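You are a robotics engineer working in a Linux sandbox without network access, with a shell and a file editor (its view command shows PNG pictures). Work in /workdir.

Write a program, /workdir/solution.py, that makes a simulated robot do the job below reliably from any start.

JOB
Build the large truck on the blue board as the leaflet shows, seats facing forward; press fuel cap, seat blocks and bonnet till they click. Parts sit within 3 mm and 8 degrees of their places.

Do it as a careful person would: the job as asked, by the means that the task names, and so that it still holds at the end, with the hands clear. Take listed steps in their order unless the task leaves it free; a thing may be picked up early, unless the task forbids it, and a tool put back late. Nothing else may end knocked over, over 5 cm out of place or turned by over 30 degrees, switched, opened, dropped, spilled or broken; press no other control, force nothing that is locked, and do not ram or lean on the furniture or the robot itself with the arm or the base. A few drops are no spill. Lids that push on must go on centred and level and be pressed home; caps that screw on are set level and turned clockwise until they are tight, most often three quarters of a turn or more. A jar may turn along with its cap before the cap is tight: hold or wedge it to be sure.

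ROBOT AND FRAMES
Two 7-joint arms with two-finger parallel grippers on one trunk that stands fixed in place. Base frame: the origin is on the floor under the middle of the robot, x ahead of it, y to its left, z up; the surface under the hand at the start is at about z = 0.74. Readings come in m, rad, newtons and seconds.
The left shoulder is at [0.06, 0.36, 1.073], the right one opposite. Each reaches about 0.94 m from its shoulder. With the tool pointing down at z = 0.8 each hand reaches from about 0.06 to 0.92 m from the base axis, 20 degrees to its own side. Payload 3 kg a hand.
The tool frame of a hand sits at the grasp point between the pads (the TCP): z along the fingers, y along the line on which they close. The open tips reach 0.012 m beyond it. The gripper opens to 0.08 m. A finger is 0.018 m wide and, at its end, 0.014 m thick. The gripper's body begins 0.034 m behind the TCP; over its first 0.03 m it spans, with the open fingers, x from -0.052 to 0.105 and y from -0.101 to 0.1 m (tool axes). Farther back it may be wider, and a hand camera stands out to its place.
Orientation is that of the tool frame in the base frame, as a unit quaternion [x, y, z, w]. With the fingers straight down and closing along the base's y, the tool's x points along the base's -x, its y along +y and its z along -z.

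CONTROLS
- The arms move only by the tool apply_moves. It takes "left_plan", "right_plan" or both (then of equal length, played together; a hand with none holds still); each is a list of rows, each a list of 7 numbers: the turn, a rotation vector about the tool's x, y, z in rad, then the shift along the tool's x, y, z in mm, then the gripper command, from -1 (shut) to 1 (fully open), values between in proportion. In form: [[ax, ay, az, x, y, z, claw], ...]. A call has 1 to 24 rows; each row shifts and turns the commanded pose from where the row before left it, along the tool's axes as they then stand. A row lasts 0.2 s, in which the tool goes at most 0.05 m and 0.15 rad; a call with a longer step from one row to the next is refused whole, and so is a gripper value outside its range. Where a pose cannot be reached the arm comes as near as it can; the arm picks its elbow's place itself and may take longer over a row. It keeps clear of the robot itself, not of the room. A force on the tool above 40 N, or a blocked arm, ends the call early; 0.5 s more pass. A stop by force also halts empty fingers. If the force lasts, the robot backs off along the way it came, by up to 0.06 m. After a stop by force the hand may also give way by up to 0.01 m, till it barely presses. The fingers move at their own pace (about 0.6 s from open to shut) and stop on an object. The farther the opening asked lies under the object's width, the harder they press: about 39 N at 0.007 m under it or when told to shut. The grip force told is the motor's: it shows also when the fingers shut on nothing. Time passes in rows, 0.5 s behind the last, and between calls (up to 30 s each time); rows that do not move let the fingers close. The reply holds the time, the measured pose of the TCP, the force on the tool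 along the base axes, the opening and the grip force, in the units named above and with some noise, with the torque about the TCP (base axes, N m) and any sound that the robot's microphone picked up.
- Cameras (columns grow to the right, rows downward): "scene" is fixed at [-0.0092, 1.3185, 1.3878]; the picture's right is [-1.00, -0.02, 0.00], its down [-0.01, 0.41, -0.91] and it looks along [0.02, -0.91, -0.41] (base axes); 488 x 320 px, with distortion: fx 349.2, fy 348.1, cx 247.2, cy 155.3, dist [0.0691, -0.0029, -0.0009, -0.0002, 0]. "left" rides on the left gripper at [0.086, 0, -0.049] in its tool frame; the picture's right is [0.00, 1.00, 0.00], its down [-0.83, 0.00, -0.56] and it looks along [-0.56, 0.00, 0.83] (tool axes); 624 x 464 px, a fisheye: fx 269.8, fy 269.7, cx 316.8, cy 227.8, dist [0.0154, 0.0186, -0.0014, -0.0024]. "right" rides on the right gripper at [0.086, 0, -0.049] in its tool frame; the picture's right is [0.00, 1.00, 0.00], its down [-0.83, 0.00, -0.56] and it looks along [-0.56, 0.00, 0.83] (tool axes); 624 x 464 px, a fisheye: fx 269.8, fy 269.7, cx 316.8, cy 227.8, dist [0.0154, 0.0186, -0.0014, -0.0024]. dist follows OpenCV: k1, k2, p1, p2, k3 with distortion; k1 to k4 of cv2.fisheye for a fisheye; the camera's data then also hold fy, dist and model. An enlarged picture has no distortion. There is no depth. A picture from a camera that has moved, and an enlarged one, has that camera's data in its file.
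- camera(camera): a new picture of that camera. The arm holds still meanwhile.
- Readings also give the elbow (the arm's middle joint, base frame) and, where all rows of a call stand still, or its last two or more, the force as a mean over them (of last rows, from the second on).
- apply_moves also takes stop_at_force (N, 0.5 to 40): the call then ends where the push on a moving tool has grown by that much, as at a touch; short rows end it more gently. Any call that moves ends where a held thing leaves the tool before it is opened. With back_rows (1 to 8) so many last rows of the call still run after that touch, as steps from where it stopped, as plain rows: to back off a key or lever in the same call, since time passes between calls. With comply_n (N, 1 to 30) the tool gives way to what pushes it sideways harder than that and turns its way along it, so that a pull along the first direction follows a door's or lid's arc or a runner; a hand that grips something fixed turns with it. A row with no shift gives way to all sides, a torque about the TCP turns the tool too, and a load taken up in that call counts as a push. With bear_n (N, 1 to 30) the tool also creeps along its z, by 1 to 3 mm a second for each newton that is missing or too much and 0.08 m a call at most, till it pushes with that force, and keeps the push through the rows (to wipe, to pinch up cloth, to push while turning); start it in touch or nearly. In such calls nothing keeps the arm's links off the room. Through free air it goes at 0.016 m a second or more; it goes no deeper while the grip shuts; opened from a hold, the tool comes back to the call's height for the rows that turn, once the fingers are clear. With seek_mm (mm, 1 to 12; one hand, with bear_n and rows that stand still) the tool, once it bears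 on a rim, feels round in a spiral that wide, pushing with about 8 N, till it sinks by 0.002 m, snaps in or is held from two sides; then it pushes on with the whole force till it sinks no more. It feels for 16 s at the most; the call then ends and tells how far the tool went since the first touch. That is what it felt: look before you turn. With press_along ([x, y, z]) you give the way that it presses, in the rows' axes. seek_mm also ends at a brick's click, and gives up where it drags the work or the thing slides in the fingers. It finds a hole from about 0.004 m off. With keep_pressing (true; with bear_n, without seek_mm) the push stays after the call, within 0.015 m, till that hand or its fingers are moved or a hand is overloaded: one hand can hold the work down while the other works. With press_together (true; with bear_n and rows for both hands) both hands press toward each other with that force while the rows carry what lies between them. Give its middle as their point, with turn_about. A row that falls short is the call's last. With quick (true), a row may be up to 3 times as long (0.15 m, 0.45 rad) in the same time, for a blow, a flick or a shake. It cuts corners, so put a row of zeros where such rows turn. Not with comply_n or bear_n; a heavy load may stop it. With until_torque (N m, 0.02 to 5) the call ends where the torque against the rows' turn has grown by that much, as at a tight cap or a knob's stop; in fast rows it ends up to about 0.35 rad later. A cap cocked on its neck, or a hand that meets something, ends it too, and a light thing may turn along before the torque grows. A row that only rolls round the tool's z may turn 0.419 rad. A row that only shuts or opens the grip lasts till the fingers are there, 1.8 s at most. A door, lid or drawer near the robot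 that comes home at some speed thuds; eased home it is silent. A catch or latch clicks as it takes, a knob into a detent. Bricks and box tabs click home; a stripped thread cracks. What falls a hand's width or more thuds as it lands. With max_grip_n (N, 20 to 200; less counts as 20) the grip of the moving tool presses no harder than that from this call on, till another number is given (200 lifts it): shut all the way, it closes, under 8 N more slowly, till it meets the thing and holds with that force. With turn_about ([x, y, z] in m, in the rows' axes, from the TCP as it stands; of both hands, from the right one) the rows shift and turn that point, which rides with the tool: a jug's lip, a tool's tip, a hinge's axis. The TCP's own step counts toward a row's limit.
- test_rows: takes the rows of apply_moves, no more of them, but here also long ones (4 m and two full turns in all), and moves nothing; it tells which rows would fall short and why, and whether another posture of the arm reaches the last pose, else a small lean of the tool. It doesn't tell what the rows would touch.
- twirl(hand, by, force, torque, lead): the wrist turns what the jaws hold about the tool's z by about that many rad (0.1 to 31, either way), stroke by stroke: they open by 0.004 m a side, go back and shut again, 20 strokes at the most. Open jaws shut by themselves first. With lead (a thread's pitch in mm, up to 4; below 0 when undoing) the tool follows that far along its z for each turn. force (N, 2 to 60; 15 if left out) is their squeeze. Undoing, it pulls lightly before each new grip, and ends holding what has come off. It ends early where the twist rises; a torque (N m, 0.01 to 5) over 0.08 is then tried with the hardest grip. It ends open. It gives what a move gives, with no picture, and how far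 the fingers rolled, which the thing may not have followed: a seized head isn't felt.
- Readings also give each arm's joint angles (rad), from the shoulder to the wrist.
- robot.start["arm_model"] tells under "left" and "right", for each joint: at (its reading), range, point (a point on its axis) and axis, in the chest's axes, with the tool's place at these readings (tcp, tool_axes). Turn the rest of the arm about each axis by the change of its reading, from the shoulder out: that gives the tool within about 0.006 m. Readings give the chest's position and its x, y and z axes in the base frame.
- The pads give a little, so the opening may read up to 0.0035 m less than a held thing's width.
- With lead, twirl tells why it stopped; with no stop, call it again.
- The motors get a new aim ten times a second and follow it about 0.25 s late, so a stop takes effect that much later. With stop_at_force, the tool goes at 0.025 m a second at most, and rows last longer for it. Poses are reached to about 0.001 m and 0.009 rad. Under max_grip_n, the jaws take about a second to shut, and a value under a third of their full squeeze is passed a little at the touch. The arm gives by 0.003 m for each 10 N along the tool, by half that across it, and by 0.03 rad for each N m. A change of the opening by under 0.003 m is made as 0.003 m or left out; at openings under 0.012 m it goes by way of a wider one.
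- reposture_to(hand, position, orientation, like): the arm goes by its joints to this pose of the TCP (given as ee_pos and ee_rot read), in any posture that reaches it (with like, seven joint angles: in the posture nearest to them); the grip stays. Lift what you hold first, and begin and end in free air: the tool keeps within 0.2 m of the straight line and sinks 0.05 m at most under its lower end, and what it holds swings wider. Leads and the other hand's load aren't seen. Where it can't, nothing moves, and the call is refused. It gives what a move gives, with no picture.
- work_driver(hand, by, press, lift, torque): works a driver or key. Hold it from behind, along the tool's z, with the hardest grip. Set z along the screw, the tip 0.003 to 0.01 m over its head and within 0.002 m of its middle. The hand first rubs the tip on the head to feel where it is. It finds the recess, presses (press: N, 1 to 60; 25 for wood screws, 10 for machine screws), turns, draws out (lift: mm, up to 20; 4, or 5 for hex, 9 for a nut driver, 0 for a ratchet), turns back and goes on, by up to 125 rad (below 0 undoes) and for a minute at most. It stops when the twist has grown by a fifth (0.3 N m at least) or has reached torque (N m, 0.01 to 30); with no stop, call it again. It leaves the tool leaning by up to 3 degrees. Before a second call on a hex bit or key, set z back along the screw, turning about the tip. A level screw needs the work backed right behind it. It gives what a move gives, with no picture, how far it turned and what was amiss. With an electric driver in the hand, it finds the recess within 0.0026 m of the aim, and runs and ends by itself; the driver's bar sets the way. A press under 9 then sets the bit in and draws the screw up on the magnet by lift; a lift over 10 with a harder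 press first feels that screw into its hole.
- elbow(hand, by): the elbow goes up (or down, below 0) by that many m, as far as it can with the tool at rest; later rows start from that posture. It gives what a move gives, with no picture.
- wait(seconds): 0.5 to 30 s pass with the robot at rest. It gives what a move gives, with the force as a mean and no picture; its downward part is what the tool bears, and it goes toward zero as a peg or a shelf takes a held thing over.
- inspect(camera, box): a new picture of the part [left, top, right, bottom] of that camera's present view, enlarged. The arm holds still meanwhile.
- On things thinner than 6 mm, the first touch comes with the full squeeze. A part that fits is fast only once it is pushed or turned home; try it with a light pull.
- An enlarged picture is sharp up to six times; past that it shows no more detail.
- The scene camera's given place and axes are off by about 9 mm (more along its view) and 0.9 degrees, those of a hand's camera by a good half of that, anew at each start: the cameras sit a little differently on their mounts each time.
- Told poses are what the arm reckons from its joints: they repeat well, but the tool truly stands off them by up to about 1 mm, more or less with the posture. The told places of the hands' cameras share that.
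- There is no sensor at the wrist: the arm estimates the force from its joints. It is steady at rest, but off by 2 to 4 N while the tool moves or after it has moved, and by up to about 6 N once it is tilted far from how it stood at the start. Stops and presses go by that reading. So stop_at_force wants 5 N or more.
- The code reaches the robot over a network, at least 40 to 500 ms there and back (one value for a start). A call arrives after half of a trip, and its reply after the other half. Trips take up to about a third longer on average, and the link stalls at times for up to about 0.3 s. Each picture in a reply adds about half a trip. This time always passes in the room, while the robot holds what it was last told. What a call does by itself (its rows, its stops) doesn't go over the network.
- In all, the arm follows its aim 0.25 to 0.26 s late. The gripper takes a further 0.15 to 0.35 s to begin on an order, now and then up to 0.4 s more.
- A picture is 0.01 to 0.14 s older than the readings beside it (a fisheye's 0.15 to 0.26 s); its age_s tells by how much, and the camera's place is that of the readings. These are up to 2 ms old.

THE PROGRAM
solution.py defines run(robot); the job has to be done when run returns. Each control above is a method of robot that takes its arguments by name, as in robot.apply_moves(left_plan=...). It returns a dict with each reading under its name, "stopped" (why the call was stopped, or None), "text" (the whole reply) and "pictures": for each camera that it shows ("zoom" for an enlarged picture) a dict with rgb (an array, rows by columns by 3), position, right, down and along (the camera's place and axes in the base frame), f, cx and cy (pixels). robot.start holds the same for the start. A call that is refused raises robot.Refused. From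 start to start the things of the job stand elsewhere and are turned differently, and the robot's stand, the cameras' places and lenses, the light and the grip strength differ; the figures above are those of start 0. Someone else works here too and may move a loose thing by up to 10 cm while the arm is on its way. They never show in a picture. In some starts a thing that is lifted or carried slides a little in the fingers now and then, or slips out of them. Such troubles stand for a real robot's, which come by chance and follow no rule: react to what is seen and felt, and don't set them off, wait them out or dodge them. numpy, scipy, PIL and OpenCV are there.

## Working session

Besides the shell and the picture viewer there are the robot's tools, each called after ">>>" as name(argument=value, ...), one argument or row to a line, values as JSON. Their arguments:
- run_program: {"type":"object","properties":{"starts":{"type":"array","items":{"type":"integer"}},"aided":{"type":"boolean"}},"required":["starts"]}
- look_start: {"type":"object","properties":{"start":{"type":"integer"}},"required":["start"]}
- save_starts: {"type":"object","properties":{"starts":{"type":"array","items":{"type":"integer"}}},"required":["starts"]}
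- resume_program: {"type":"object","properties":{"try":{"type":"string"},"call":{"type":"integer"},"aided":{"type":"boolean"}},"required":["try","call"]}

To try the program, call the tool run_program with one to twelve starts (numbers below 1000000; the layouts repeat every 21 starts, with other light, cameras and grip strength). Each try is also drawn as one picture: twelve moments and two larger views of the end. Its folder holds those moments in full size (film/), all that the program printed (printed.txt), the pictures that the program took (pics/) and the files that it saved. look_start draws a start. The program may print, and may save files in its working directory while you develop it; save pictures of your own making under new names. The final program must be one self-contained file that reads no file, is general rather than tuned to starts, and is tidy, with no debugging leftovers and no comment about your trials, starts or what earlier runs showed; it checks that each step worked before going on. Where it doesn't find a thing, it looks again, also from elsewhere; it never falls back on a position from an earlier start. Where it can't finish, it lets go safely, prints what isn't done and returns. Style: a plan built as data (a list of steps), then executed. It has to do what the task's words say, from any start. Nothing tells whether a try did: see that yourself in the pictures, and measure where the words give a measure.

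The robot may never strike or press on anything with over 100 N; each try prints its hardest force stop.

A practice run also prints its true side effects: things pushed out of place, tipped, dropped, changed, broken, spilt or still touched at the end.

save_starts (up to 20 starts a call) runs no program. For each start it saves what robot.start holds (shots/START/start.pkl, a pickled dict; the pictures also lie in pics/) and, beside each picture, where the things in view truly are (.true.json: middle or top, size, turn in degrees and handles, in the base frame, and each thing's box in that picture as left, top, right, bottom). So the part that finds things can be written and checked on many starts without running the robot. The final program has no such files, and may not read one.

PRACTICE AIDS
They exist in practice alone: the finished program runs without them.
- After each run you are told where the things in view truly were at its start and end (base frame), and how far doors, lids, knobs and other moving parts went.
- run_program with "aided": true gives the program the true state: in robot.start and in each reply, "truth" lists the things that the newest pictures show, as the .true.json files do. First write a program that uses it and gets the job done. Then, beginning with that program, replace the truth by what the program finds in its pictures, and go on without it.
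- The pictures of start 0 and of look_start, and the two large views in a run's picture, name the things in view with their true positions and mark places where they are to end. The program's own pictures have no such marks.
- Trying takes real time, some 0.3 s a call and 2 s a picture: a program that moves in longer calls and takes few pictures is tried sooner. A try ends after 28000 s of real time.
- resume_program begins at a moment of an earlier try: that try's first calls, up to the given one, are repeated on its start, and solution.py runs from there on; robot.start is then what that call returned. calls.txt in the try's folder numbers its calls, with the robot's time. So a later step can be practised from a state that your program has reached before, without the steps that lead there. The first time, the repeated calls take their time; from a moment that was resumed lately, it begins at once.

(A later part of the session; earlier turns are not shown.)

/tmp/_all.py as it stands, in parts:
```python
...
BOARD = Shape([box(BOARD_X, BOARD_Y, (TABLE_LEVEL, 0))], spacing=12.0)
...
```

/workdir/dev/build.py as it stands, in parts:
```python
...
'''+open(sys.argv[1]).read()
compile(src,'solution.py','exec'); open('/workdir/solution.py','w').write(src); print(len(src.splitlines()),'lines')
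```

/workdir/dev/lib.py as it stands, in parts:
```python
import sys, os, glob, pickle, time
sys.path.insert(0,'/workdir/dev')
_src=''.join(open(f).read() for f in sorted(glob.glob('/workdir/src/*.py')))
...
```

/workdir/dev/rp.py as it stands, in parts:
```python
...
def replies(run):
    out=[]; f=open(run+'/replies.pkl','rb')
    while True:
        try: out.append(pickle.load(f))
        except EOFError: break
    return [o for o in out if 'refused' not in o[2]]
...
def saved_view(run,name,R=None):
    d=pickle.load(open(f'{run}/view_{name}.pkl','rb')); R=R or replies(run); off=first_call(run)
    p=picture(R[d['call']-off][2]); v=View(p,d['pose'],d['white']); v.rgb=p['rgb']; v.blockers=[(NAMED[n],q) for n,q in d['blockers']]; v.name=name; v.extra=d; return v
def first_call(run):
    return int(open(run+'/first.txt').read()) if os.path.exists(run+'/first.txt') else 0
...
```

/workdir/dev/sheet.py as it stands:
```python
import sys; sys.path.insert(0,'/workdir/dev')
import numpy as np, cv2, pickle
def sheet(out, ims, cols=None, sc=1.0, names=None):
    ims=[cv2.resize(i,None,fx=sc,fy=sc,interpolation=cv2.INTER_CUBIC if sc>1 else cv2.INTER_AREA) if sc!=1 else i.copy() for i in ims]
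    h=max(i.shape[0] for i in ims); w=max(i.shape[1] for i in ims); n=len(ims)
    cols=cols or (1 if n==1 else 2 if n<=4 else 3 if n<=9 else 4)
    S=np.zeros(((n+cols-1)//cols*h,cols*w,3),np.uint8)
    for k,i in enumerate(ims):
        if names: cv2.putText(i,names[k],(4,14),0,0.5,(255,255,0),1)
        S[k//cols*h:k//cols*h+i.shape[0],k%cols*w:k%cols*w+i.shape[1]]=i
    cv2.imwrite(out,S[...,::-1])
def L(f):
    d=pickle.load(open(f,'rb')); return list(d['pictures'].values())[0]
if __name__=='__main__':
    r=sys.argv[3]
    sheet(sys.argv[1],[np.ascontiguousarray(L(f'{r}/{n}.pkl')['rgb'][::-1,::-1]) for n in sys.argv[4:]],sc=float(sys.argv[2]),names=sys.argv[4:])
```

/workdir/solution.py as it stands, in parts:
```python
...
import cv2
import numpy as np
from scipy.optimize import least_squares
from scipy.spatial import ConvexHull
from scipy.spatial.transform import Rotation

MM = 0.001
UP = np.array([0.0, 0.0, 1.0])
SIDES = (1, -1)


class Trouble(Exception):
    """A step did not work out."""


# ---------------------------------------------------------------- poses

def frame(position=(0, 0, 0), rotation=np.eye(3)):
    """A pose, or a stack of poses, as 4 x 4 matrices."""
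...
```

View /tmp/a.png

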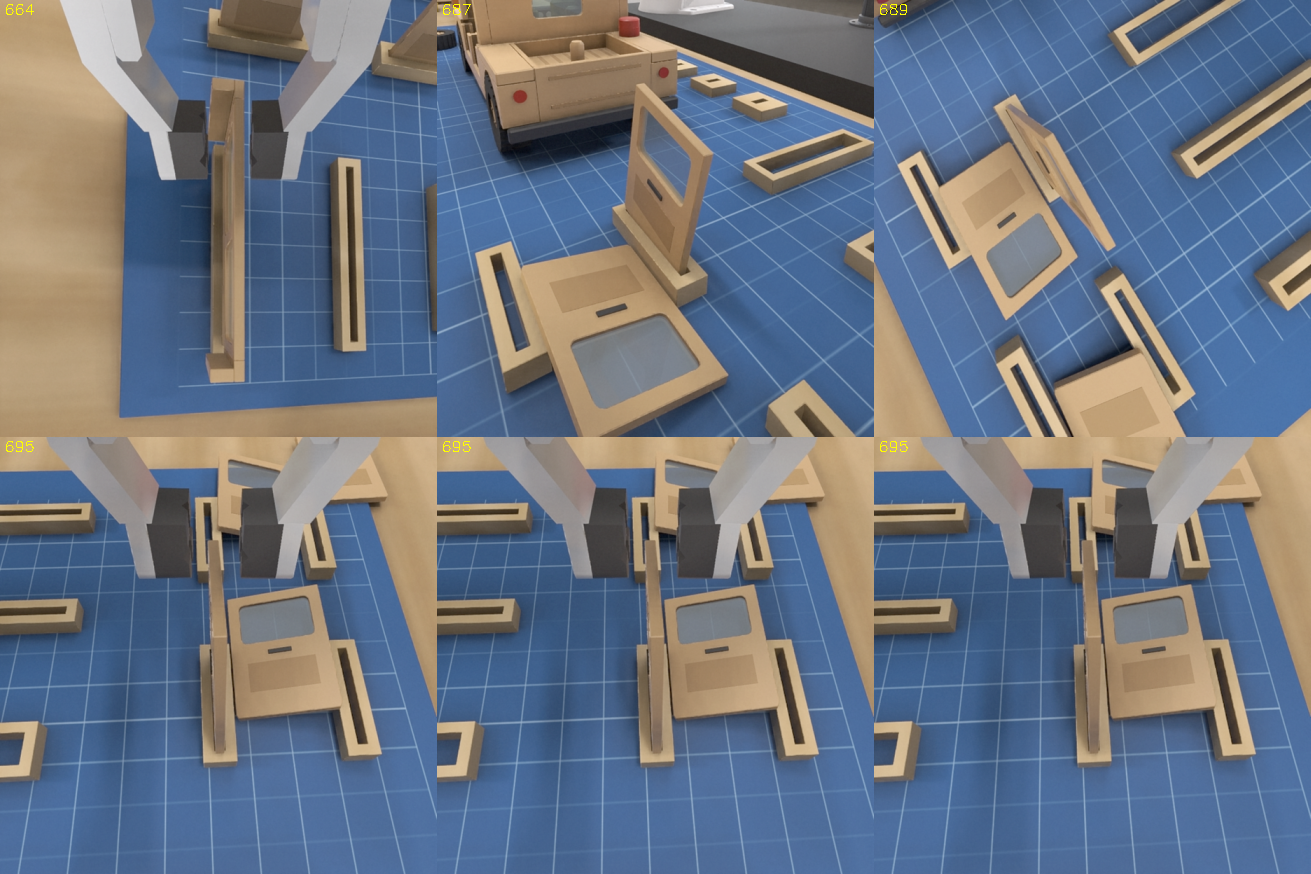

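```bash
cd /workdir && export OMP_NUM_THREADS=1 OPENBLAS_NUM_THREADS=1 && cat dev/lib.py | head -80; cat > /tmp/x.py <<'E'
import sys; sys.path.insert(0,'/workdir/dev')
from rv import *
run='runs/019_start0'; R=replies(run)
ims=[]
for c,box in ((664,(200,0,624,200)),(651,(0,0,300,200)),(673,(250,60,550,260)),(682,(250,0,550,200))):
    v=saved_view(run,c,R); print(v.rgb.shape)
    im=v.rgb[box[1]:box[3],box[0]:box[2]]; ims.append(cv2.resize(im,(636,400)))
cv2.imwrite('/tmp/a.png',np.vstack([np.hstack(ims[:2]),np.hstack(ims[2:])])[...,::-1])
E
python3 /tmp/x.py
```

```text
import sys, os, glob, pickle, time
sys.path.insert(0,'/workdir/dev')
_src=''.join(open(f).read() for f in sorted(glob.glob('/workdir/src/*.py')))
open('/tmp/_all.py','w').write(_src)
exec(compile(_src,'/tmp/_all.py','exec'))
from sheet import sheet, L
np.set_printoptions(precision=2,suppress=True,linewidth=170)
def told(p):
    u,_,v=np.linalg.svd(np.stack([p['right'],p['down'],p['along']],1)); return frame(p['position'],u@v)
def mkview(f,x):
    p=L(f); v=View(p,told(p)@nudge(x,np.zeros(3))); v.rgb=p['rgb']; v.name=os.path.basename(f)[:-4]; return v
def overlay(v,items,obst=(),gamma=0.75,crop=None,sc=1):
    im=(255*(v.rgb/255.)**gamma).astype(np.uint8)
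    im=cv2.resize(im,None,fx=sc,fy=sc,interpolation=cv2.INTER_CUBIC)
    allp=[]
    for k,(s,p) in enumerate(items):
        idx=visible_edges(v,s,p,[o for j,o in enumerate(items) if j!=k and o[0] is not BOARD]+list(obst))
        uv=(v.project(moved(p,s.points[idx]))[0]+0.5)*sc-0.5; allp.append(uv)
        for a in uv: cv2.circle(im,(int(a[0]*16),int(a[1]*16)),14,(255,0,0) if k%2==0 else (0,255,0),-1,cv2.LINE_AA,4)
    if crop and len(allp[0]):
        c=(allp[0].min(0)+allp[0].max(0))/2; h=max((allp[0].max(0)-allp[0].min(0)).max()/2+15,30)
        im=cv2.resize(cv2.getRectSubPix(im,(int(2*h),int(2*h)),tuple(map(float,c))),(crop,crop),interpolation=cv2.INTER_AREA)
    return np.ascontiguousarray(im[::-1,::-1])
def edge_report(obs,shape,obst=(),width=0.5e-3,minn=6,thr=0.0):
    """obs: list of (view,pose). prints per straight edge the offset that the pictures show"""
    key=np.round(np.c_[shape.points-shape.tangents*(shape.points*shape.tangents).sum(1,keepdims=True),np.abs(shape.tangents)*1e-3]*1e3,1)+0.0
    keys,gid=np.unique(key,axis=0,return_inverse=True); gid=gid.ravel()
    off=np.zeros((len(keys),3))
    for w in (width,width/2,0.25e-3):
        A=np.zeros((len(keys),3,3)); b=np.zeros((len(keys),3)); n=np.zeros(len(keys)); m=np.zeros(len(keys))
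        for v,p in obs:
            idx=visible_edges(v,shape,p,obst)
            if not len(idx): continue
            P=moved(p,shape.points[idx]); M=Matches(v,P,shape.tangents[idx]@p[:3,:3].T,3*width)
            g,me,sl=M.choose(P+off[gid[idx]]@p[:3,:3].T,w); sl=sl@p[:3,:3]
            np.add.at(A,gid[idx],me[:,None,None]*sl[:,:,None]*sl[:,None]); np.add.at(b,gid[idx],(me*g)[:,None]*sl); np.add.at(n,gid[idx],1); np.add.at(m,gid[idx],me)
        off+=np.linalg.solve(A+np.eye(3)*(0.03*m+1e-3)[:,None,None],b[...,None])[...,0]
    out=[]
    for k in np.lexsort(keys.T):
        if n[k]<minn or keys[k,3:].max()<0.99 or abs(off[k]).max()*1e3<thr: continue
        ax=keys[k,3:].argmax(); o=[i for i in range(3) if i!=ax]
        out.append('%s(%.1f,%.1f)>(%.1f,%.1f)s%d'%('xyz'[ax],*keys[k,o],*(keys[k,o]+off[k,o]*1e3),10*m[k]/n[k]))
    print(' '.join(out))
SITE0=at(465,65,745,yaw=-90)
def rep(p): return np.r_[p[:3,3]*1e3,Rotation.from_matrix(p[:3,:3]).as_euler('ZYX',degrees=True)]
def log(*a): print(*[np.round(x,2) if isinstance(x,(np.ndarray,float)) else x for x in a])
(624, 624, 3)
(624, 624, 3)
(624, 624, 3)
(624, 624, 3)
```

View /tmp/a.png

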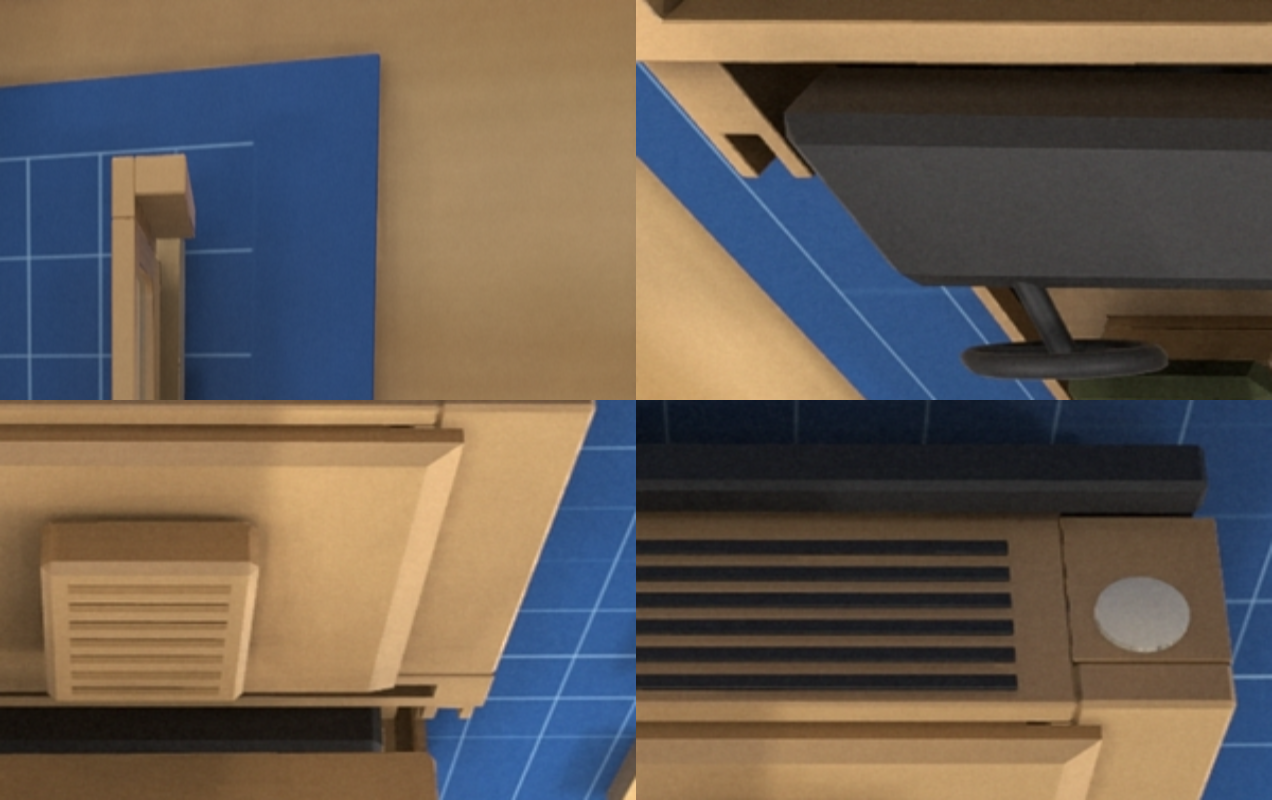

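```bash
cd /workdir && export OMP_NUM_THREADS=1 OPENBLAS_NUM_THREADS=1 && sed -i 's/im=v.rgb\[box/im=v.rgb[::-1,::-1][box/' /tmp/x.py && python3 /tmp/x.py
```

```text
(624, 624, 3)
(624, 624, 3)
(624, 624, 3)
(624, 624, 3)
```

View /tmp/a.png

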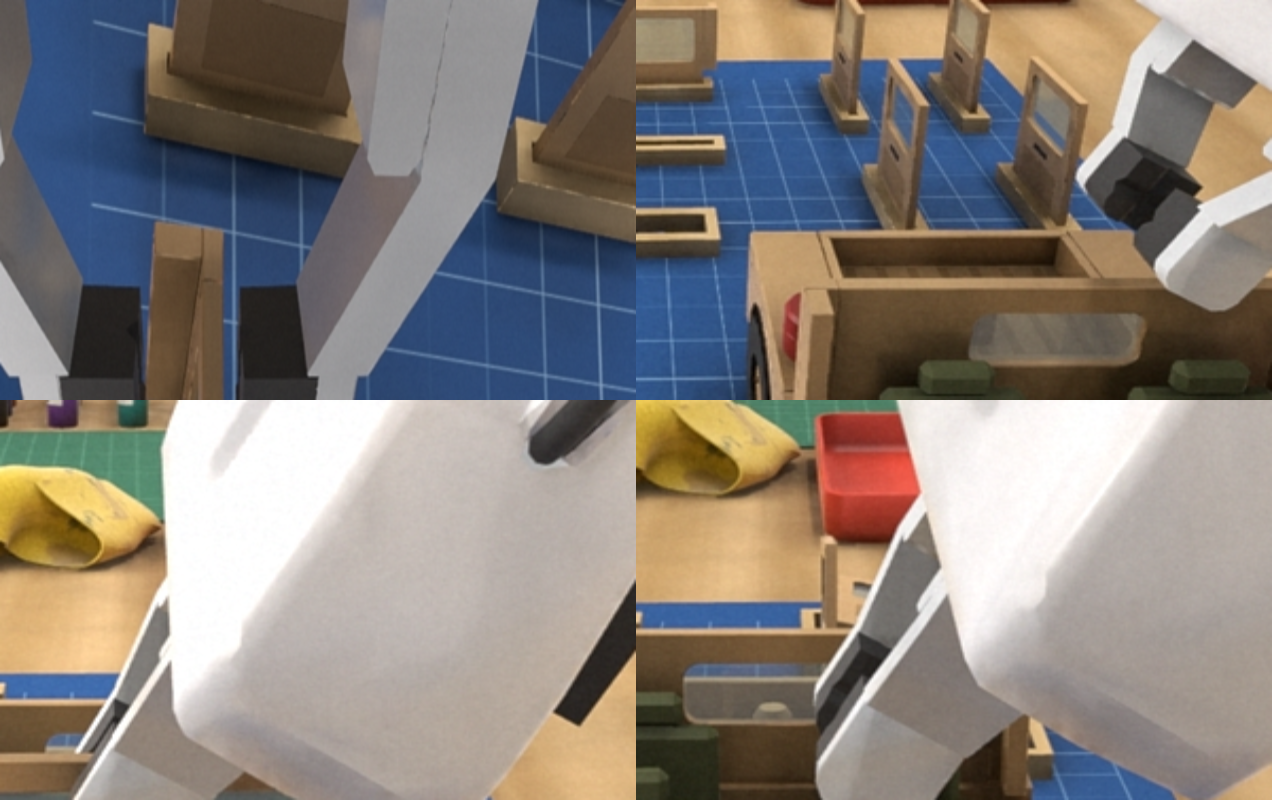

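```bash
cd /workdir && export OMP_NUM_THREADS=1 OPENBLAS_NUM_THREADS=1 && sed -n '/STEP 12/,/STEP 13/p' runs/019_start0/log.txt | cut -c1-170 | head -22; grep identify runs/019_start0/log.txt | head -20 | cut -c1-150; grep -E "look" runs/019_start0/log.txt | awk '{print $1, $(NF-2), $(NF-1), $NF}' | awk 'NR%14==0' | head -40 | tr '\n' ';'; python3 dev/rv.py 019_start0 626 629 634 656
```

```text
[623 1290s] === STEP 12 back panel
[625 1297s] look left 0.0 1 1 [ 0.44 -0.21  1.72  2.01 -2.34 -0.27] [ -0.46  -7.01 -12.33]
[625 1297s] refit back panel 0.54 [  1.77  -1.65   1.88 -16.88  -2.12   3.15]
[627 1303s] look left 0.0 1 1 [-0.53  0.23 -0.24 -1.41  0.57  0.07] [ -0.46  -7.01 -12.33]
[627 1303s] refit back panel 0.64 [ -2.1   -0.72  -2.05 -10.69   9.9    1.12]
[627 1303s]   joint 0.56 [-1.33 -0.26 -2.05 -2.98 -9.15 -2.56] [-301.12 -109.41    0.07   -0.13    3.89    0.77]
[627 1303s] move 1.77 [('left', 4, array([  -0.,    4.,   52.,  -90.,  -30., -180.]))]
[632 1311s] look left 0.0 1 1 [-0.43  0.14  2.63  1.69  1.33 -0.37] [ -0.46  -7.01 -12.33]
[632 1311s] refit back panel 0.66 [  1.59   0.15   1.08  -0.51 -37.36  -0.45]
[632 1311s]   joint 0.55 [-0.07 -0.26 -0.16 -6.42  0.04  0.92] [-300.87 -109.48   -0.09   -0.08    3.52    0.77]
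[634 1316s] closed 4.0 4.02 [ 0.11 -0.    0.18  0.   -3.17 -0.  ] 19.5
[642 1335s] look right 0.52 684 2 [-0.45  0.1   0.04  0.95 -0.6   2.37] [-0.43 -7.34 -9.17]
[643 1335s] look left 0.71 802 2 [-0.5   0.1   0.28 -1.89  0.05  0.73] [ -0.4   -6.88 -11.65]
[643 1335s] load back panel 0.41 339 [ 0.53  0.13  0.23  0.83 15.54 -3.86]
[643 1335s] line up [-1.47 -0.18 30.14 -1.68 15.21  3.42]
[645 1338s] look right 0.53 667 1 [-0.33 -0.08  0.05  1.35 -1.27  1.34] [-0.42 -7.37 -9.23]
[646 1338s] look left 0.69 808 2 [-0.69 -0.06  0.04 -2.32  0.59  1.16] [ -0.35  -6.87 -11.31]
[646 1338s] load back panel 0.47 314 [-0.3   0.64 -0.04 -7.42 -4.88 -2.5 ]
[646 1338s] line up [ 0.42  0.04 22.03  5.43 -3.79  2.13]
[647 1344s]   reply left [-2.6 -1.  -2.3] ["stopped in row 19 (left hand): the force on the tool changed by as much as was asked; the commanded pose now lies on the row's
[647 1344s] height [ 0.01  0.21 -2.87  5.35 -3.84 -6.12] [-2.6 -1.  -2.3]
[647 1344s] height [ 0.01  0.21 -2.87  5.35 -3.84 -6.12] [-2.6 -1.  -2.3]
[54 106s] identify door False 0.57 [-245.9    20.14    1.36   -0.38    0.67   -0.02]
[54 106s] identify door False 0.54 [-355.91   85.26    0.99   -0.03    0.64    0.68]
[54 106s] identify door False 0.52 [-245.34   85.06    0.17    0.07    0.09    0.55]
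[54 106s] identify door False 0.51 [-355.72   19.92    0.61    0.21    0.23    0.14]
[54 106s] identify back panel False 0.44 [-303.03 -109.85    0.24   -0.21    5.03    0.13]
[54 106s] identify windscreen False 0.29 [-377.57 -108.56   -2.     -1.5    -4.33    1.93]
[54 106s] identify seat False 0.37 [-73.17 104.83  14.67  11.14 -87.46 179.69]
[54 106s] identify seat False 0.33 [ 218.35 -188.04   12.85   13.    -65.32   -0.35]
[54 106s] identify seat False 0.35 [-181.94 -119.81   15.05   -8.11  -71.38   -0.25]
[54 106s] identify seat False 0.29 [-417.08  -67.52   15.41  -61.9   -88.58  163.75]
[54 106s] identify fuel cap False 0.48 [ -36.04 -194.82    0.44   42.78   -0.36    0.6 ]
[54 106s] identify spare tyre False 0.51 [260.78  82.2   -0.46  99.5   -0.02   0.13]
[54 106s] identify dashboard False 0.38 [-178.34 -197.35    0.52  103.74    0.38    0.58]
[54 106s] identify engine False 0.39 [375.77 106.26   0.21 166.56  -0.67  -0.49]
[54 106s] identify roof False 0.57 [ 348.8  -141.92    0.33   12.06   -0.27    0.14]
[54 106s] identify bonnet False 0.42 [ 149.4  -171.81    0.7  -163.29   -0.72   -1.93]
[54 106s] identify seat block False 0.67 [114.91 122.15  -0.04  -0.74  -0.47   0.18]
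[54 106s] identify seat block False 0.62 [ -4.51 115.68  -0.11 135.63   0.72  -0.41]
[54 106s] identify seat block False 0.61 [366.93  18.07  -0.1   18.31  -0.17  -0.06]
[54 106s] identify seat block False 0.59 [306.83   8.29   0.15 152.96  -0.3   -0.21]
[61 0.26 1.1 ];[106 [0.24 0.14 0.74];[148 [0.24 0.54 2.12];[194 [-0.07 0.46 -0.15];[251 [-0.28 0.33 0.94];[301 [-0.07 0.29 1.41];[359 [-0.18 0.18 0.79];[415 [-0.01 0.49 2.85];[455 -0.58 -7.18 -12.96];[524 -0.61 -7.16 -13.72];[569 -0.64 -7.39 -12.53];[613 -6.92 -13.2 ];[659 -7. -11.4 ];[708 -0.3 -7.03 -13.65];[741 0.02 -7.23 -5.47];[785 -0.23 -6.89 -10.16];[825 -0.36 -7.14 -13.67];[856 -0.56 -7.04 -12.62];[893 -0.5 -7.03 -13.33];[933 -7.02 -10.9 ];[968 -0.15 -7. -13.41];[1006 -0.16 -6.99 -12.59];[1043 -0.41 -6.92 -10.67];
```

View /tmp/a.png

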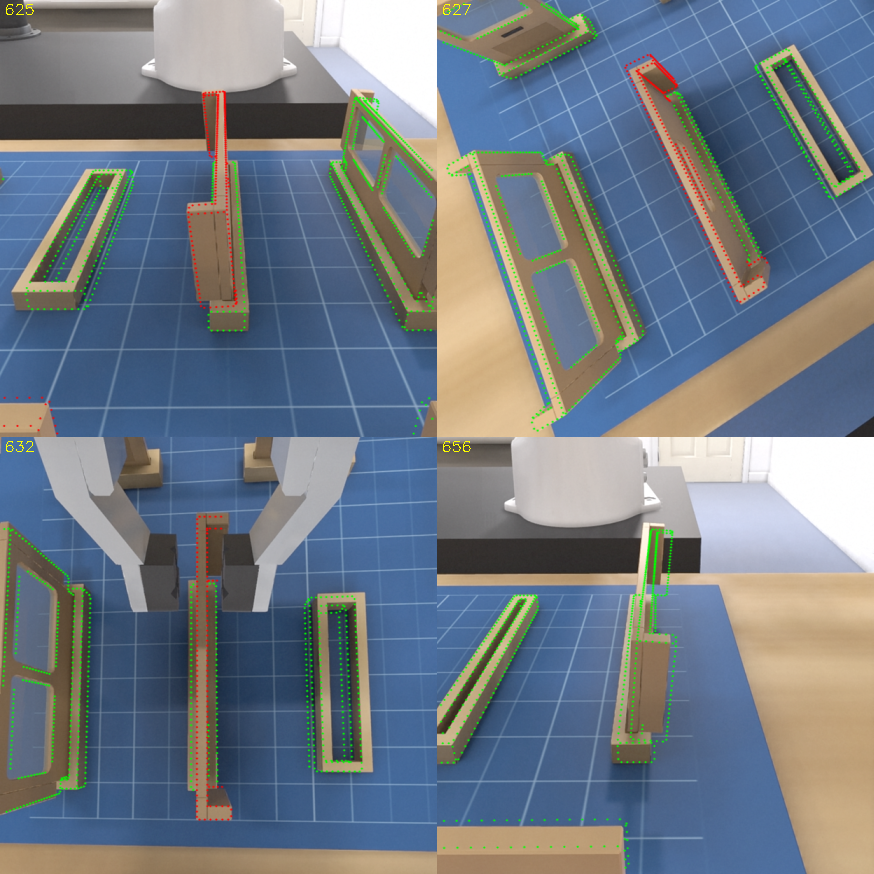

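```bash
cd /workdir && export OMP_NUM_THREADS=1 OPENBLAS_NUM_THREADS=1 && python3 dev/rv.py 019_start0 632 664 && cp /tmp/a.png /tmp/b.png && python3 dev/rv.py 019_start0 659 689
```

```text
(no output)
```

View /tmp/b.png

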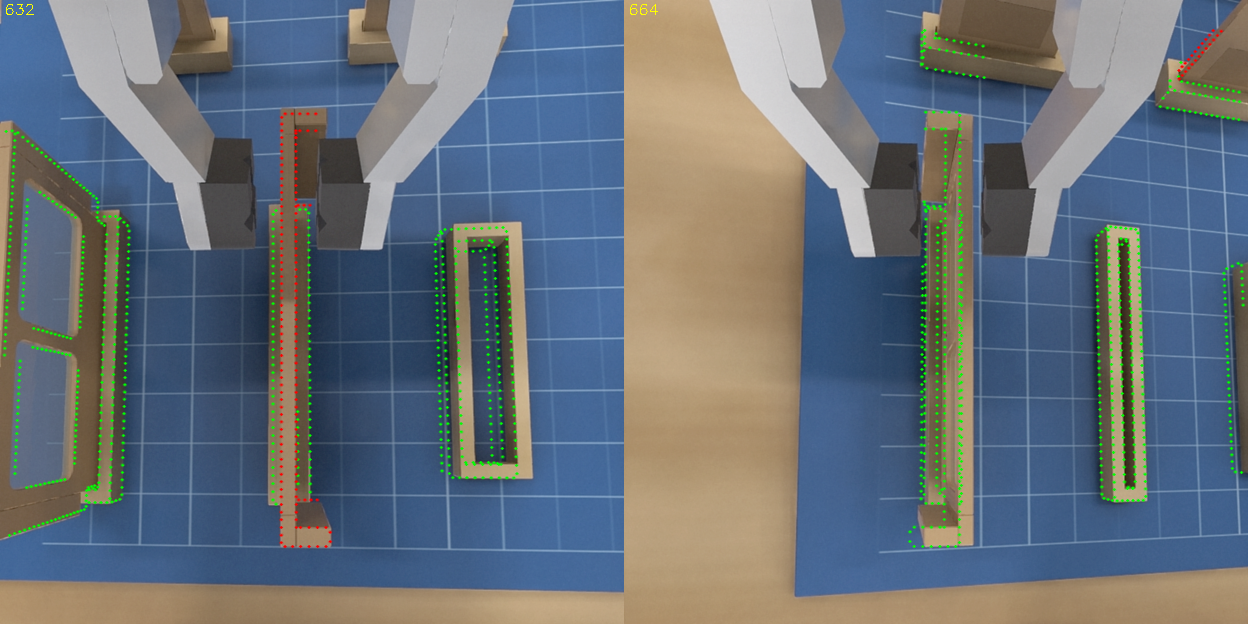

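View /tmp/a.png

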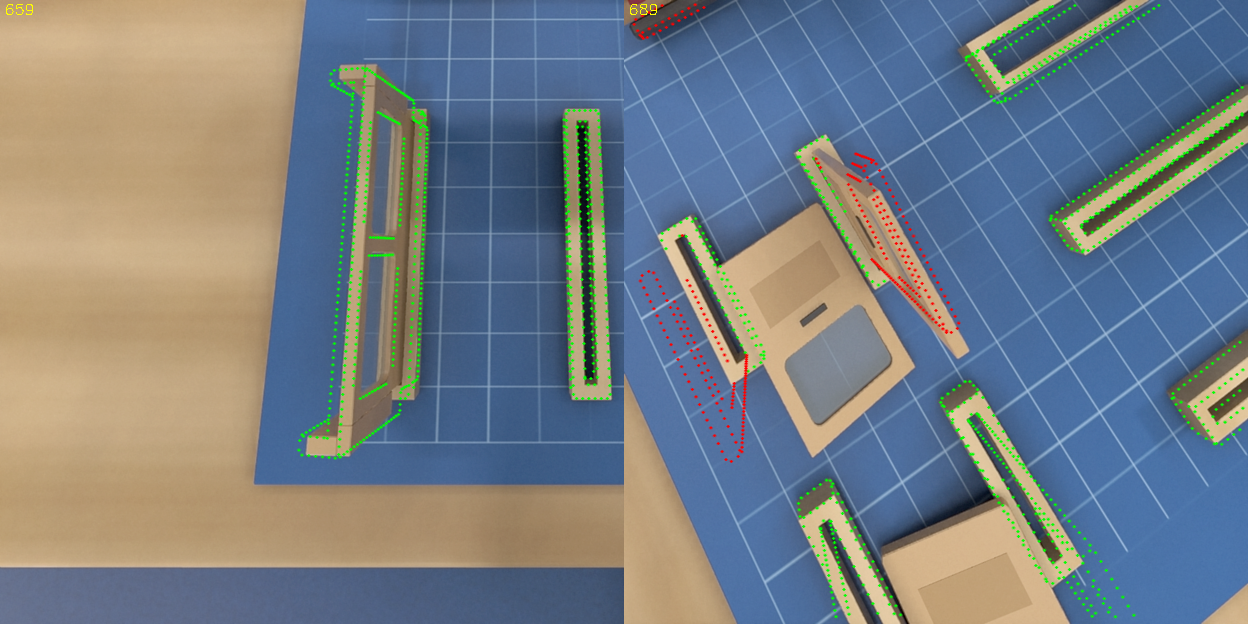

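```bash
cd /workdir && export OMP_NUM_THREADS=1 OPENBLAS_NUM_THREADS=1 && cat > dev/mk_replay.py <<'E'
import sys; sys.path.insert(0,'/workdir/dev')
from rp import *
run,a,b=sys.argv[1],int(sys.argv[2]),int(sys.argv[3]); R=replies(run); off=first_call(run)
calls=[(i,R[i-off][0],R[i-off][1]) for i in range(a+1,b+1) if R[i-off][0]!='inspect']
open('/workdir/solution.py','w').write('''
import numpy as np
CALLS=%r
def show(robot,tag):
    r=robot.inspect(camera="scene",box=[20,120,240,280])
    print(tag,[(t.get("name","")[:12],np.round(np.array(t.get("middle",t.get("top")))*1e3).astype(int).tolist()) for t in r.get("truth",[]) if any(w in t.get("name","") for w in ("door","windscreen","chassis","board"))])
def run(robot):
    show(robot,"start")
    for i,name,kw in CALLS:
        key=[k for k in kw if k.endswith("_plan")]
        if key and len(kw[key[0]])>10 and key[0]=="left_plan":
            rows=kw[key[0]]
            for k in (slice(0,2),slice(2,4),slice(4,None)):
                r=robot.apply_moves(**dict(kw,**{key[0]:rows[k]})); print(i,k,np.round(r["left_force"]),r.get("heard")); show(robot,i)
        else:
            r=getattr(robot,name)(**kw); print(i,np.round(r["left_force"]),r.get("heard")); show(robot,i)
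'''%calls)
E
python3 dev/mk_replay.py runs/019_start0 664 669; python3 -c "
import json;print(json.dumps(json.load(open('/workdir/shots/0/pics/000_scene.true.json')))[:600])" 2>/dev/null || ls shots/0 shots/0/pics
```

```text
{"time_s": 0.0, "things": [{"name": "black dashboard", "centre": [0.261, 0.241, 0.772], "size": [0.028, 0.088, 0.053], "yaw": 14.0, "tilt": 0, "foot_top_z": [0.745, 0.798], "box": [172, 177, 181, 200]}, {"name": "green truck seat", "centre": [0.38, 0.478, 0.76], "size": [0.03, 0.032, 0.054], "yaw": 30.0, "tilt": 90, "foot_top_z": [0.745, 0.775], "box": [109, 225, 130, 239]}, {"name": "green truck seat", "centre": [0.348, 0.263, 0.766], "size": [0.03, 0.032, 0.054], "yaw": -98.0, "tilt": 66, "foot_top_z": [0.741, 0.791], "box": [144, 186, 157, 196]}, {"name": "green truck seat", "centre": [0.27
```

>>> resume_program(
  try="019_start0",
  call=664,
  aided=true,
)

```text
start 0: the program crashed; ended at 1372 s after 1 calls; force stops 0; side effects: none; picture: runs/020_start0/film.png
truly, at the start (base frame, m): black dashboard middle [0.261, 0.241, 0.772], turned 14.0 degrees; green truck seat middle [0.38, 0.478, 0.76], turned 30.0 degrees; green truck seat middle [0.348, 0.263, 0.766], turned -98.0 degrees; green truck seat middle [0.273, -0.137, 0.766], turned -77.0 degrees; green truck seat middle [0.573, 0.12, 0.76], turned 94.0 degrees; grey engine block middle [0.571, -0.311, 0.754], turned 76.0 degrees; truck windscreen middle [0.355, 0.446, 0.774], turned -90.0 degrees; cab back panel middle [0.355, 0.359, 0.774], turned -90.0 degrees; cab door panel middle [0.55, 0.42, 0.781], turned -90.0 degrees; cab door panel middle [0.55, 0.31, 0.781], turned -90.0 degrees; cab door panel middle [0.485, 0.42, 0.781], turned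 -90.0 degrees; cab door panel middle [0.485, 0.31, 0.781], turned -90.0 degrees; cab roof middle [0.323, -0.284, 0.756], turned -78.0 degrees; large spare tyre middle [0.547, -0.196, 0.755], turned -86.0 degrees; red fuel cap middle [0.27, 0.101, 0.752], turned 36.0 degrees; slotted seat block middle [0.483, -0.302, 0.754], turned -72.0 degrees
truly, at the end (base frame, m): black dashboard middle [0.464, 0.014, 0.804], turned -91.0 degrees; green truck seat middle [0.493, 0.047, 0.813], turned -91.0 degrees; green truck seat middle [0.493, 0.096, 0.813], turned -90.0 degrees; green truck seat middle [0.437, 0.096, 0.813], turned -91.0 degrees; green truck seat middle [0.437, 0.048, 0.813], turned -90.0 degrees; grey engine block middle [0.464, -0.048, 0.8], turned 89.0 degrees; truck windscreen middle [0.355, 0.446, 0.774], turned -90.0 degrees; cab back panel middle [0.466, 0.119, 0.822], turned -91.0 degrees; cab door panel middle [0.55, 0.42, 0.781], turned -90.0 degrees; cab door panel middle [0.55, 0.31, 0.781], turned -90.0 degrees; cab door panel middle [0.485, 0.42, 0.781], turned -90.0 degrees; cab door panel middle [0.485, 0.31, 0.781], turned -90.0 degrees; cab roof middle [0.323, -0.284, 0.756], turned -78.0 degrees; large spare tyre middle [0.547, -0.196, 0.755], turned -86.0 degrees; red fuel cap middle [0.415, 0.146, 0.818], turned -108.0 degrees; slotted seat block middle [0.437, 0.096, 0.786], turned -91.0 degrees
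Traceback (most recent call last):
  File "solution.py", line 8, in run
    show(robot,"start")
    ~~~~^^^^^^^^^^^^^^^
  File "solution.py", line 6, in show
    print(tag,[(t.get("name","")[:12],np.round(np.array(t.get("middle",t.get("top")))*1e3).astype(int).tolist()) for t in r.get("truth",[]) if any(w in t.get("name","") for w in ("door","windscreen","chassis","board"))])
                                               ~~~~~~~~~~~~~~~~~~~~~~~~~~~~~~~~~~~~~~^~~~
TypeError: unsupported operand type(s) for *: 'NoneType' and 'float'
```

```bash
cd /workdir && export OMP_NUM_THREADS=1 OPENBLAS_NUM_THREADS=1 && sed -i 's/np.round(np.array(t.get("middle",t.get("top")))\*1e3).astype(int).tolist())/np.round(np.array(t["centre"])*1e3).astype(int).tolist(),t["tilt"])/; s/t.get("name","")\[:12\],/t["name"][4:8],/' dev/mk_replay.py && python3 dev/mk_replay.py runs/019_start0 664 669
```

```text
(no output)
```

>>> resume_program(
  try="019_start0",
  call=664,
  aided=true,
)

```text
start 0: the program ran to its end; ended at 1388 s after 15 calls; force stops 0; side effects: lorry screen is still touched; picture: runs/021_start0/film.png
truly, at the start (base frame, m): black dashboard middle [0.261, 0.241, 0.772], turned 14.0 degrees; green truck seat middle [0.38, 0.478, 0.76], turned 30.0 degrees; green truck seat middle [0.348, 0.263, 0.766], turned -98.0 degrees; green truck seat middle [0.273, -0.137, 0.766], turned -77.0 degrees; green truck seat middle [0.573, 0.12, 0.76], turned 94.0 degrees; grey engine block middle [0.571, -0.311, 0.754], turned 76.0 degrees; truck windscreen middle [0.355, 0.446, 0.774], turned -90.0 degrees; cab back panel middle [0.355, 0.359, 0.774], turned -90.0 degrees; cab door panel middle [0.55, 0.42, 0.781], turned -90.0 degrees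; cab door panel middle [0.55, 0.31, 0.781], turned -90.0 degrees; cab door panel middle [0.485, 0.42, 0.781], turned -90.0 degrees; cab door panel middle [0.485, 0.31, 0.781], turned -90.0 degrees; cab roof middle [0.323, -0.284, 0.756], turned -78.0 degrees; large spare tyre middle [0.547, -0.196, 0.755], turned -86.0 degrees; red fuel cap middle [0.27, 0.101, 0.752], turned 36.0 degrees; slotted seat block middle [0.483, -0.302, 0.754], turned -72.0 degrees
truly, at the end (base frame, m): black dashboard middle [0.464, 0.014, 0.804], turned -91.0 degrees; green truck seat middle [0.493, 0.047, 0.813], turned -91.0 degrees; green truck seat middle [0.494, 0.095, 0.813], turned -92.0 degrees; green truck seat middle [0.438, 0.096, 0.813], turned -91.0 degrees; green truck seat middle [0.437, 0.048, 0.813], turned -90.0 degrees; truck windscreen middle [0.464, -0.004, 0.898], turned -91.0 degrees; cab back panel middle [0.466, 0.119, 0.822], turned -91.0 degrees; cab door panel middle [0.551, 0.42, 0.781], turned -90.0 degrees; cab door panel middle [0.582, 0.353, 0.751], turned 5.0 degrees; cab door panel middle [0.486, 0.42, 0.786], turned -90.0 degrees; cab door panel middle [0.485, 0.314, 0.785], turned -90.0 degrees; cab roof middle [0.323, -0.284, 0.756], turned -78.0 degrees; large spare tyre middle [0.547, -0.196, 0.755], turned -86.0 degrees; red fuel cap middle [0.415, 0.146, 0.818], turned -108.0 degrees; slotted seat block middle [0.437, 0.048, 0.786], turned -90.0 degrees; truck bonnet middle [0.464, -0.048, 0.816], turned 89.0 degrees
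start [('k da', [464, 14, 804], 0), ('k wi', [355, 446, 774], 4), ('door', [550, 420, 781], 0), ('door', [550, 310, 781], 0), ('door', [485, 420, 781], 0), ('door', [485, 310, 781], 0)]
665 [-2.  0. -1.] None
665 [('k da', [464, 14, 804], 0), ('k wi', [355, 446, 774], 4), ('door', [550, 420, 781], 0), ('door', [550, 310, 781], 0), ('door', [485, 420, 781], 0), ('door', [485, 310, 781], 0)]
666 [-2. -4. -0.] None
666 [('k da', [464, 14, 804], 0), ('k wi', [355, 448, 774], 8), ('door', [550, 420, 781], 0), ('door', [550, 310, 781], 0), ('door', [485, 420, 781], 0), ('door', [485, 310, 781], 0)]
667 [ -3.  -2. -15.] None
667 [('k da', [464, 13, 815], 2), ('k wi', [354, 448, 798], 6), ('door', [549, 420, 804], 2), ('door', [549, 310, 801], 2), ('door', [484, 420, 804], 2), ('door', [484, 310, 801], 2)]
668 [-4.  1. -1.] None
668 [('k da', [464, 14, 804], 0), ('k wi', [356, 447, 801], 12), ('door', [551, 420, 781], 0), ('door', [582, 353, 751], 89), ('door', [486, 420, 786], 14), ('door', [485, 314, 785], 12)]
669 slice(0, 2, None) [-3.  0. -1.] None
669 [('k da', [464, 14, 804], 0), ('k wi', [354, 446, 848], 12), ('door', [551, 420, 781], 0), ('door', [582, 353, 751], 89), ('door', [486, 420, 786], 14), ('door', [485, 314, 785], 12)]
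669 slice(2, 4, None) [-3. -2. -0.] None
669 [('k da', [464, 14, 804], 0), ('k wi', [354, 446, 898], 12), ('door', [551, 420, 781], 0), ('door', [582, 353, 751], 89), ('door', [486, 420, 786], 14), ('door', [485, 314, 785], 12)]
669 slice(4, None, None) [-1.  0. -0.] None
669 [('k da', [464, 14, 804], 0), ('k wi', [464, -4, 898], 0), ('door', [551, 420, 781], 0), ('door', [582, 353, 751], 89), ('door', [486, 420, 786], 14), ('door', [485, 314, 785], 12)]
```

```bash
cd /workdir && export OMP_NUM_THREADS=1 OPENBLAS_NUM_THREADS=1
sed -n '/STEP 18/,$p' runs/019_start1/log.txt | cut -c1-190 | head -30; python3 dev/rp.py runs/019_start1 780 802 -j | sed -E 's/(left|right) joints allow.*//' | cut -c1-170
```

```text
[798 1761s] === STEP 18 roof
[800 1768s] Trouble the right hand has no clear way 
[800 1768s] Trouble the right hand has no clear way 
[800 1768s] Trouble the right hand has no clear way 
[800 1768s] Trouble the right hand has no clear way 
[800 1768s] Trouble the right hand has no clear way 
[800 1768s] Trouble the right hand has no clear way 
[800 1768s] Trouble the right hand has no clear way 
[800 1768s] Trouble the right hand has no clear way 
[800 1768s] Trouble the right hand has no clear way 
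[800 1768s] Trouble the right hand has no clear way 
780 apply_m l t1724.4 n8 p[549.4 309.3 808.9] lean0.6 yaw-89.8 F[ 1. -0. -1.] o14.0 q[-0.38  0.39  0.42  2.41 -0.4   0.4  -1.18] stop_at_force=10 
781 apply_m l t1726.6 n2 p[549.4 309.3 808.8] lean0.7 yaw-89.8 F[ 1.  1. -1.] o3.9 q[-0.38  0.39  0.42  2.41 -0.4   0.4  -1.18] max_grip_n=20 
782 apply_m l t1727.9 n3 p[549.5 309.3 838.4] lean0.7 yaw-89.8 F[ 2.  1. -3.] o3.9 q[-0.42  0.3   0.49  2.42 -0.31  0.46 -1.24]  
783 apply_m l t1731.5 n13 p[407.   32.5 938.1] lean0.1 yaw-90.2 F[ 1.  0. -1.] o3.9 q[-0.15 -0.01  0.9   2.46  0.01  0.69 -0.83]  
784 apply_m l t1732.8 n3 p[407.   33.9 933.4] lean0.1 yaw-90.2 F[ 2. -1. -1.] o3.9 q[-0.15  0.01  0.9   2.46 -0.01  0.68 -0.81]  
785 apply_m l t1733.8 n2 p[407.9  33.5 928.5] lean0.6 yaw-90.1 F[ 2. -0. -2.] o3.9 q[-0.15  0.03  0.9   2.46 -0.05  0.67 -0.78] stop_at_force=8.0 
786 apply_m r t1736.0 n24 p[ 240.8   -5.8 1039.3] lean35.0 yaw29.6 F[ 0. -1.  4.] o36.1 q[ 0.55 -0.76  0.76  2.93  0.26  0.35  0.53]  right hand out of reach, approached 
787 apply_m r t1737.5 n3 p[ 238.1  -32.2 1039. ] lean38.1 yaw39.8 F[-0.  1.  3.] o36.1 q[ 0.57 -0.89  0.84  3.02  0.69  0.31  0.06]  
788 inspect l
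789 apply_m l t1741.5 n3 p[409.1  33.7 919.3] lean0.6 yaw-90.2 F[ 1.  0. -2.] o3.9 q[-0.15  0.06  0.89  2.46 -0.07  0.64 -0.78] stop_at_force=8.0 
790 inspect l
791 apply_m l t1747.7 n24 p[409.2  32.6 884.8] lean0.4 yaw-90.2 F[ 2.  1. -3.] o3.9 q[-0.18  0.2   0.9   2.47 -0.29  0.56 -0.62] stop_at_force=6 
792 apply_m l t1753.2 n24 p[409.2  33.2 848.7] lean0.4 yaw-90.2 F[ 1.  0. -0.] o3.9 q[-0.08  0.31  0.78  2.46 -0.46  0.5  -0.5 ] stop_at_force=6 
793 apply_m l t1755.4 n9 p[409.2  33.  841.1] lean0.4 yaw-90.2 F[ 0.  0. -1.] o3.9 q[-0.06  0.33  0.75  2.45 -0.49  0.48 -0.47] stop_at_force=6 stopped in row 7 (left han
794 apply_m l t1756.4 n1 p[409.3  33.  841. ] lean0.4 yaw-90.2 F[ 1. -0. -2.] o14.0 q[-0.06  0.33  0.75  2.45 -0.49  0.48 -0.47]  
795 apply_m l t1757.9 n4 p[409.4  33.1 856.3] lean0.4 yaw-90.2 F[ 1.  0. -2.] o14.0 q[-0.1   0.29  0.8   2.46 -0.42  0.51 -0.52] stop_at_force=15 
796 apply_m l t1759.2 n3 p[409.3  32.9 876.3] lean0.4 yaw-90.2 F[ 1. -1. -3.] o14.0 q[-0.15  0.23  0.87  2.47 -0.33  0.55 -0.59]  
797 inspect l
798 apply_m l t1761.3 n1 p[409.5  32.8 881.2] lean0.4 yaw-90.2 F[ 0. -0. -3.] o14.0 q[-0.16  0.21  0.88  2.47 -0.3   0.55 -0.61]  
799 apply_m l t1767.2 n17 p[ 419.7  700.4 1063.2] lean0.2 yaw30.0 F[ 1. -1. -2.] o14.0 q[-1.05 -0.15  0.29  2.25  0.05  1.03 -0.27]  
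800 apply_m l t1768.5 n3 p[ 420.   697.9 1065.3] lean0.2 yaw30.0 F[ 1. -0. -1.] o14.0 q[-1.05 -0.16  0.29  2.26  0.05  1.04 -0.27]  
```

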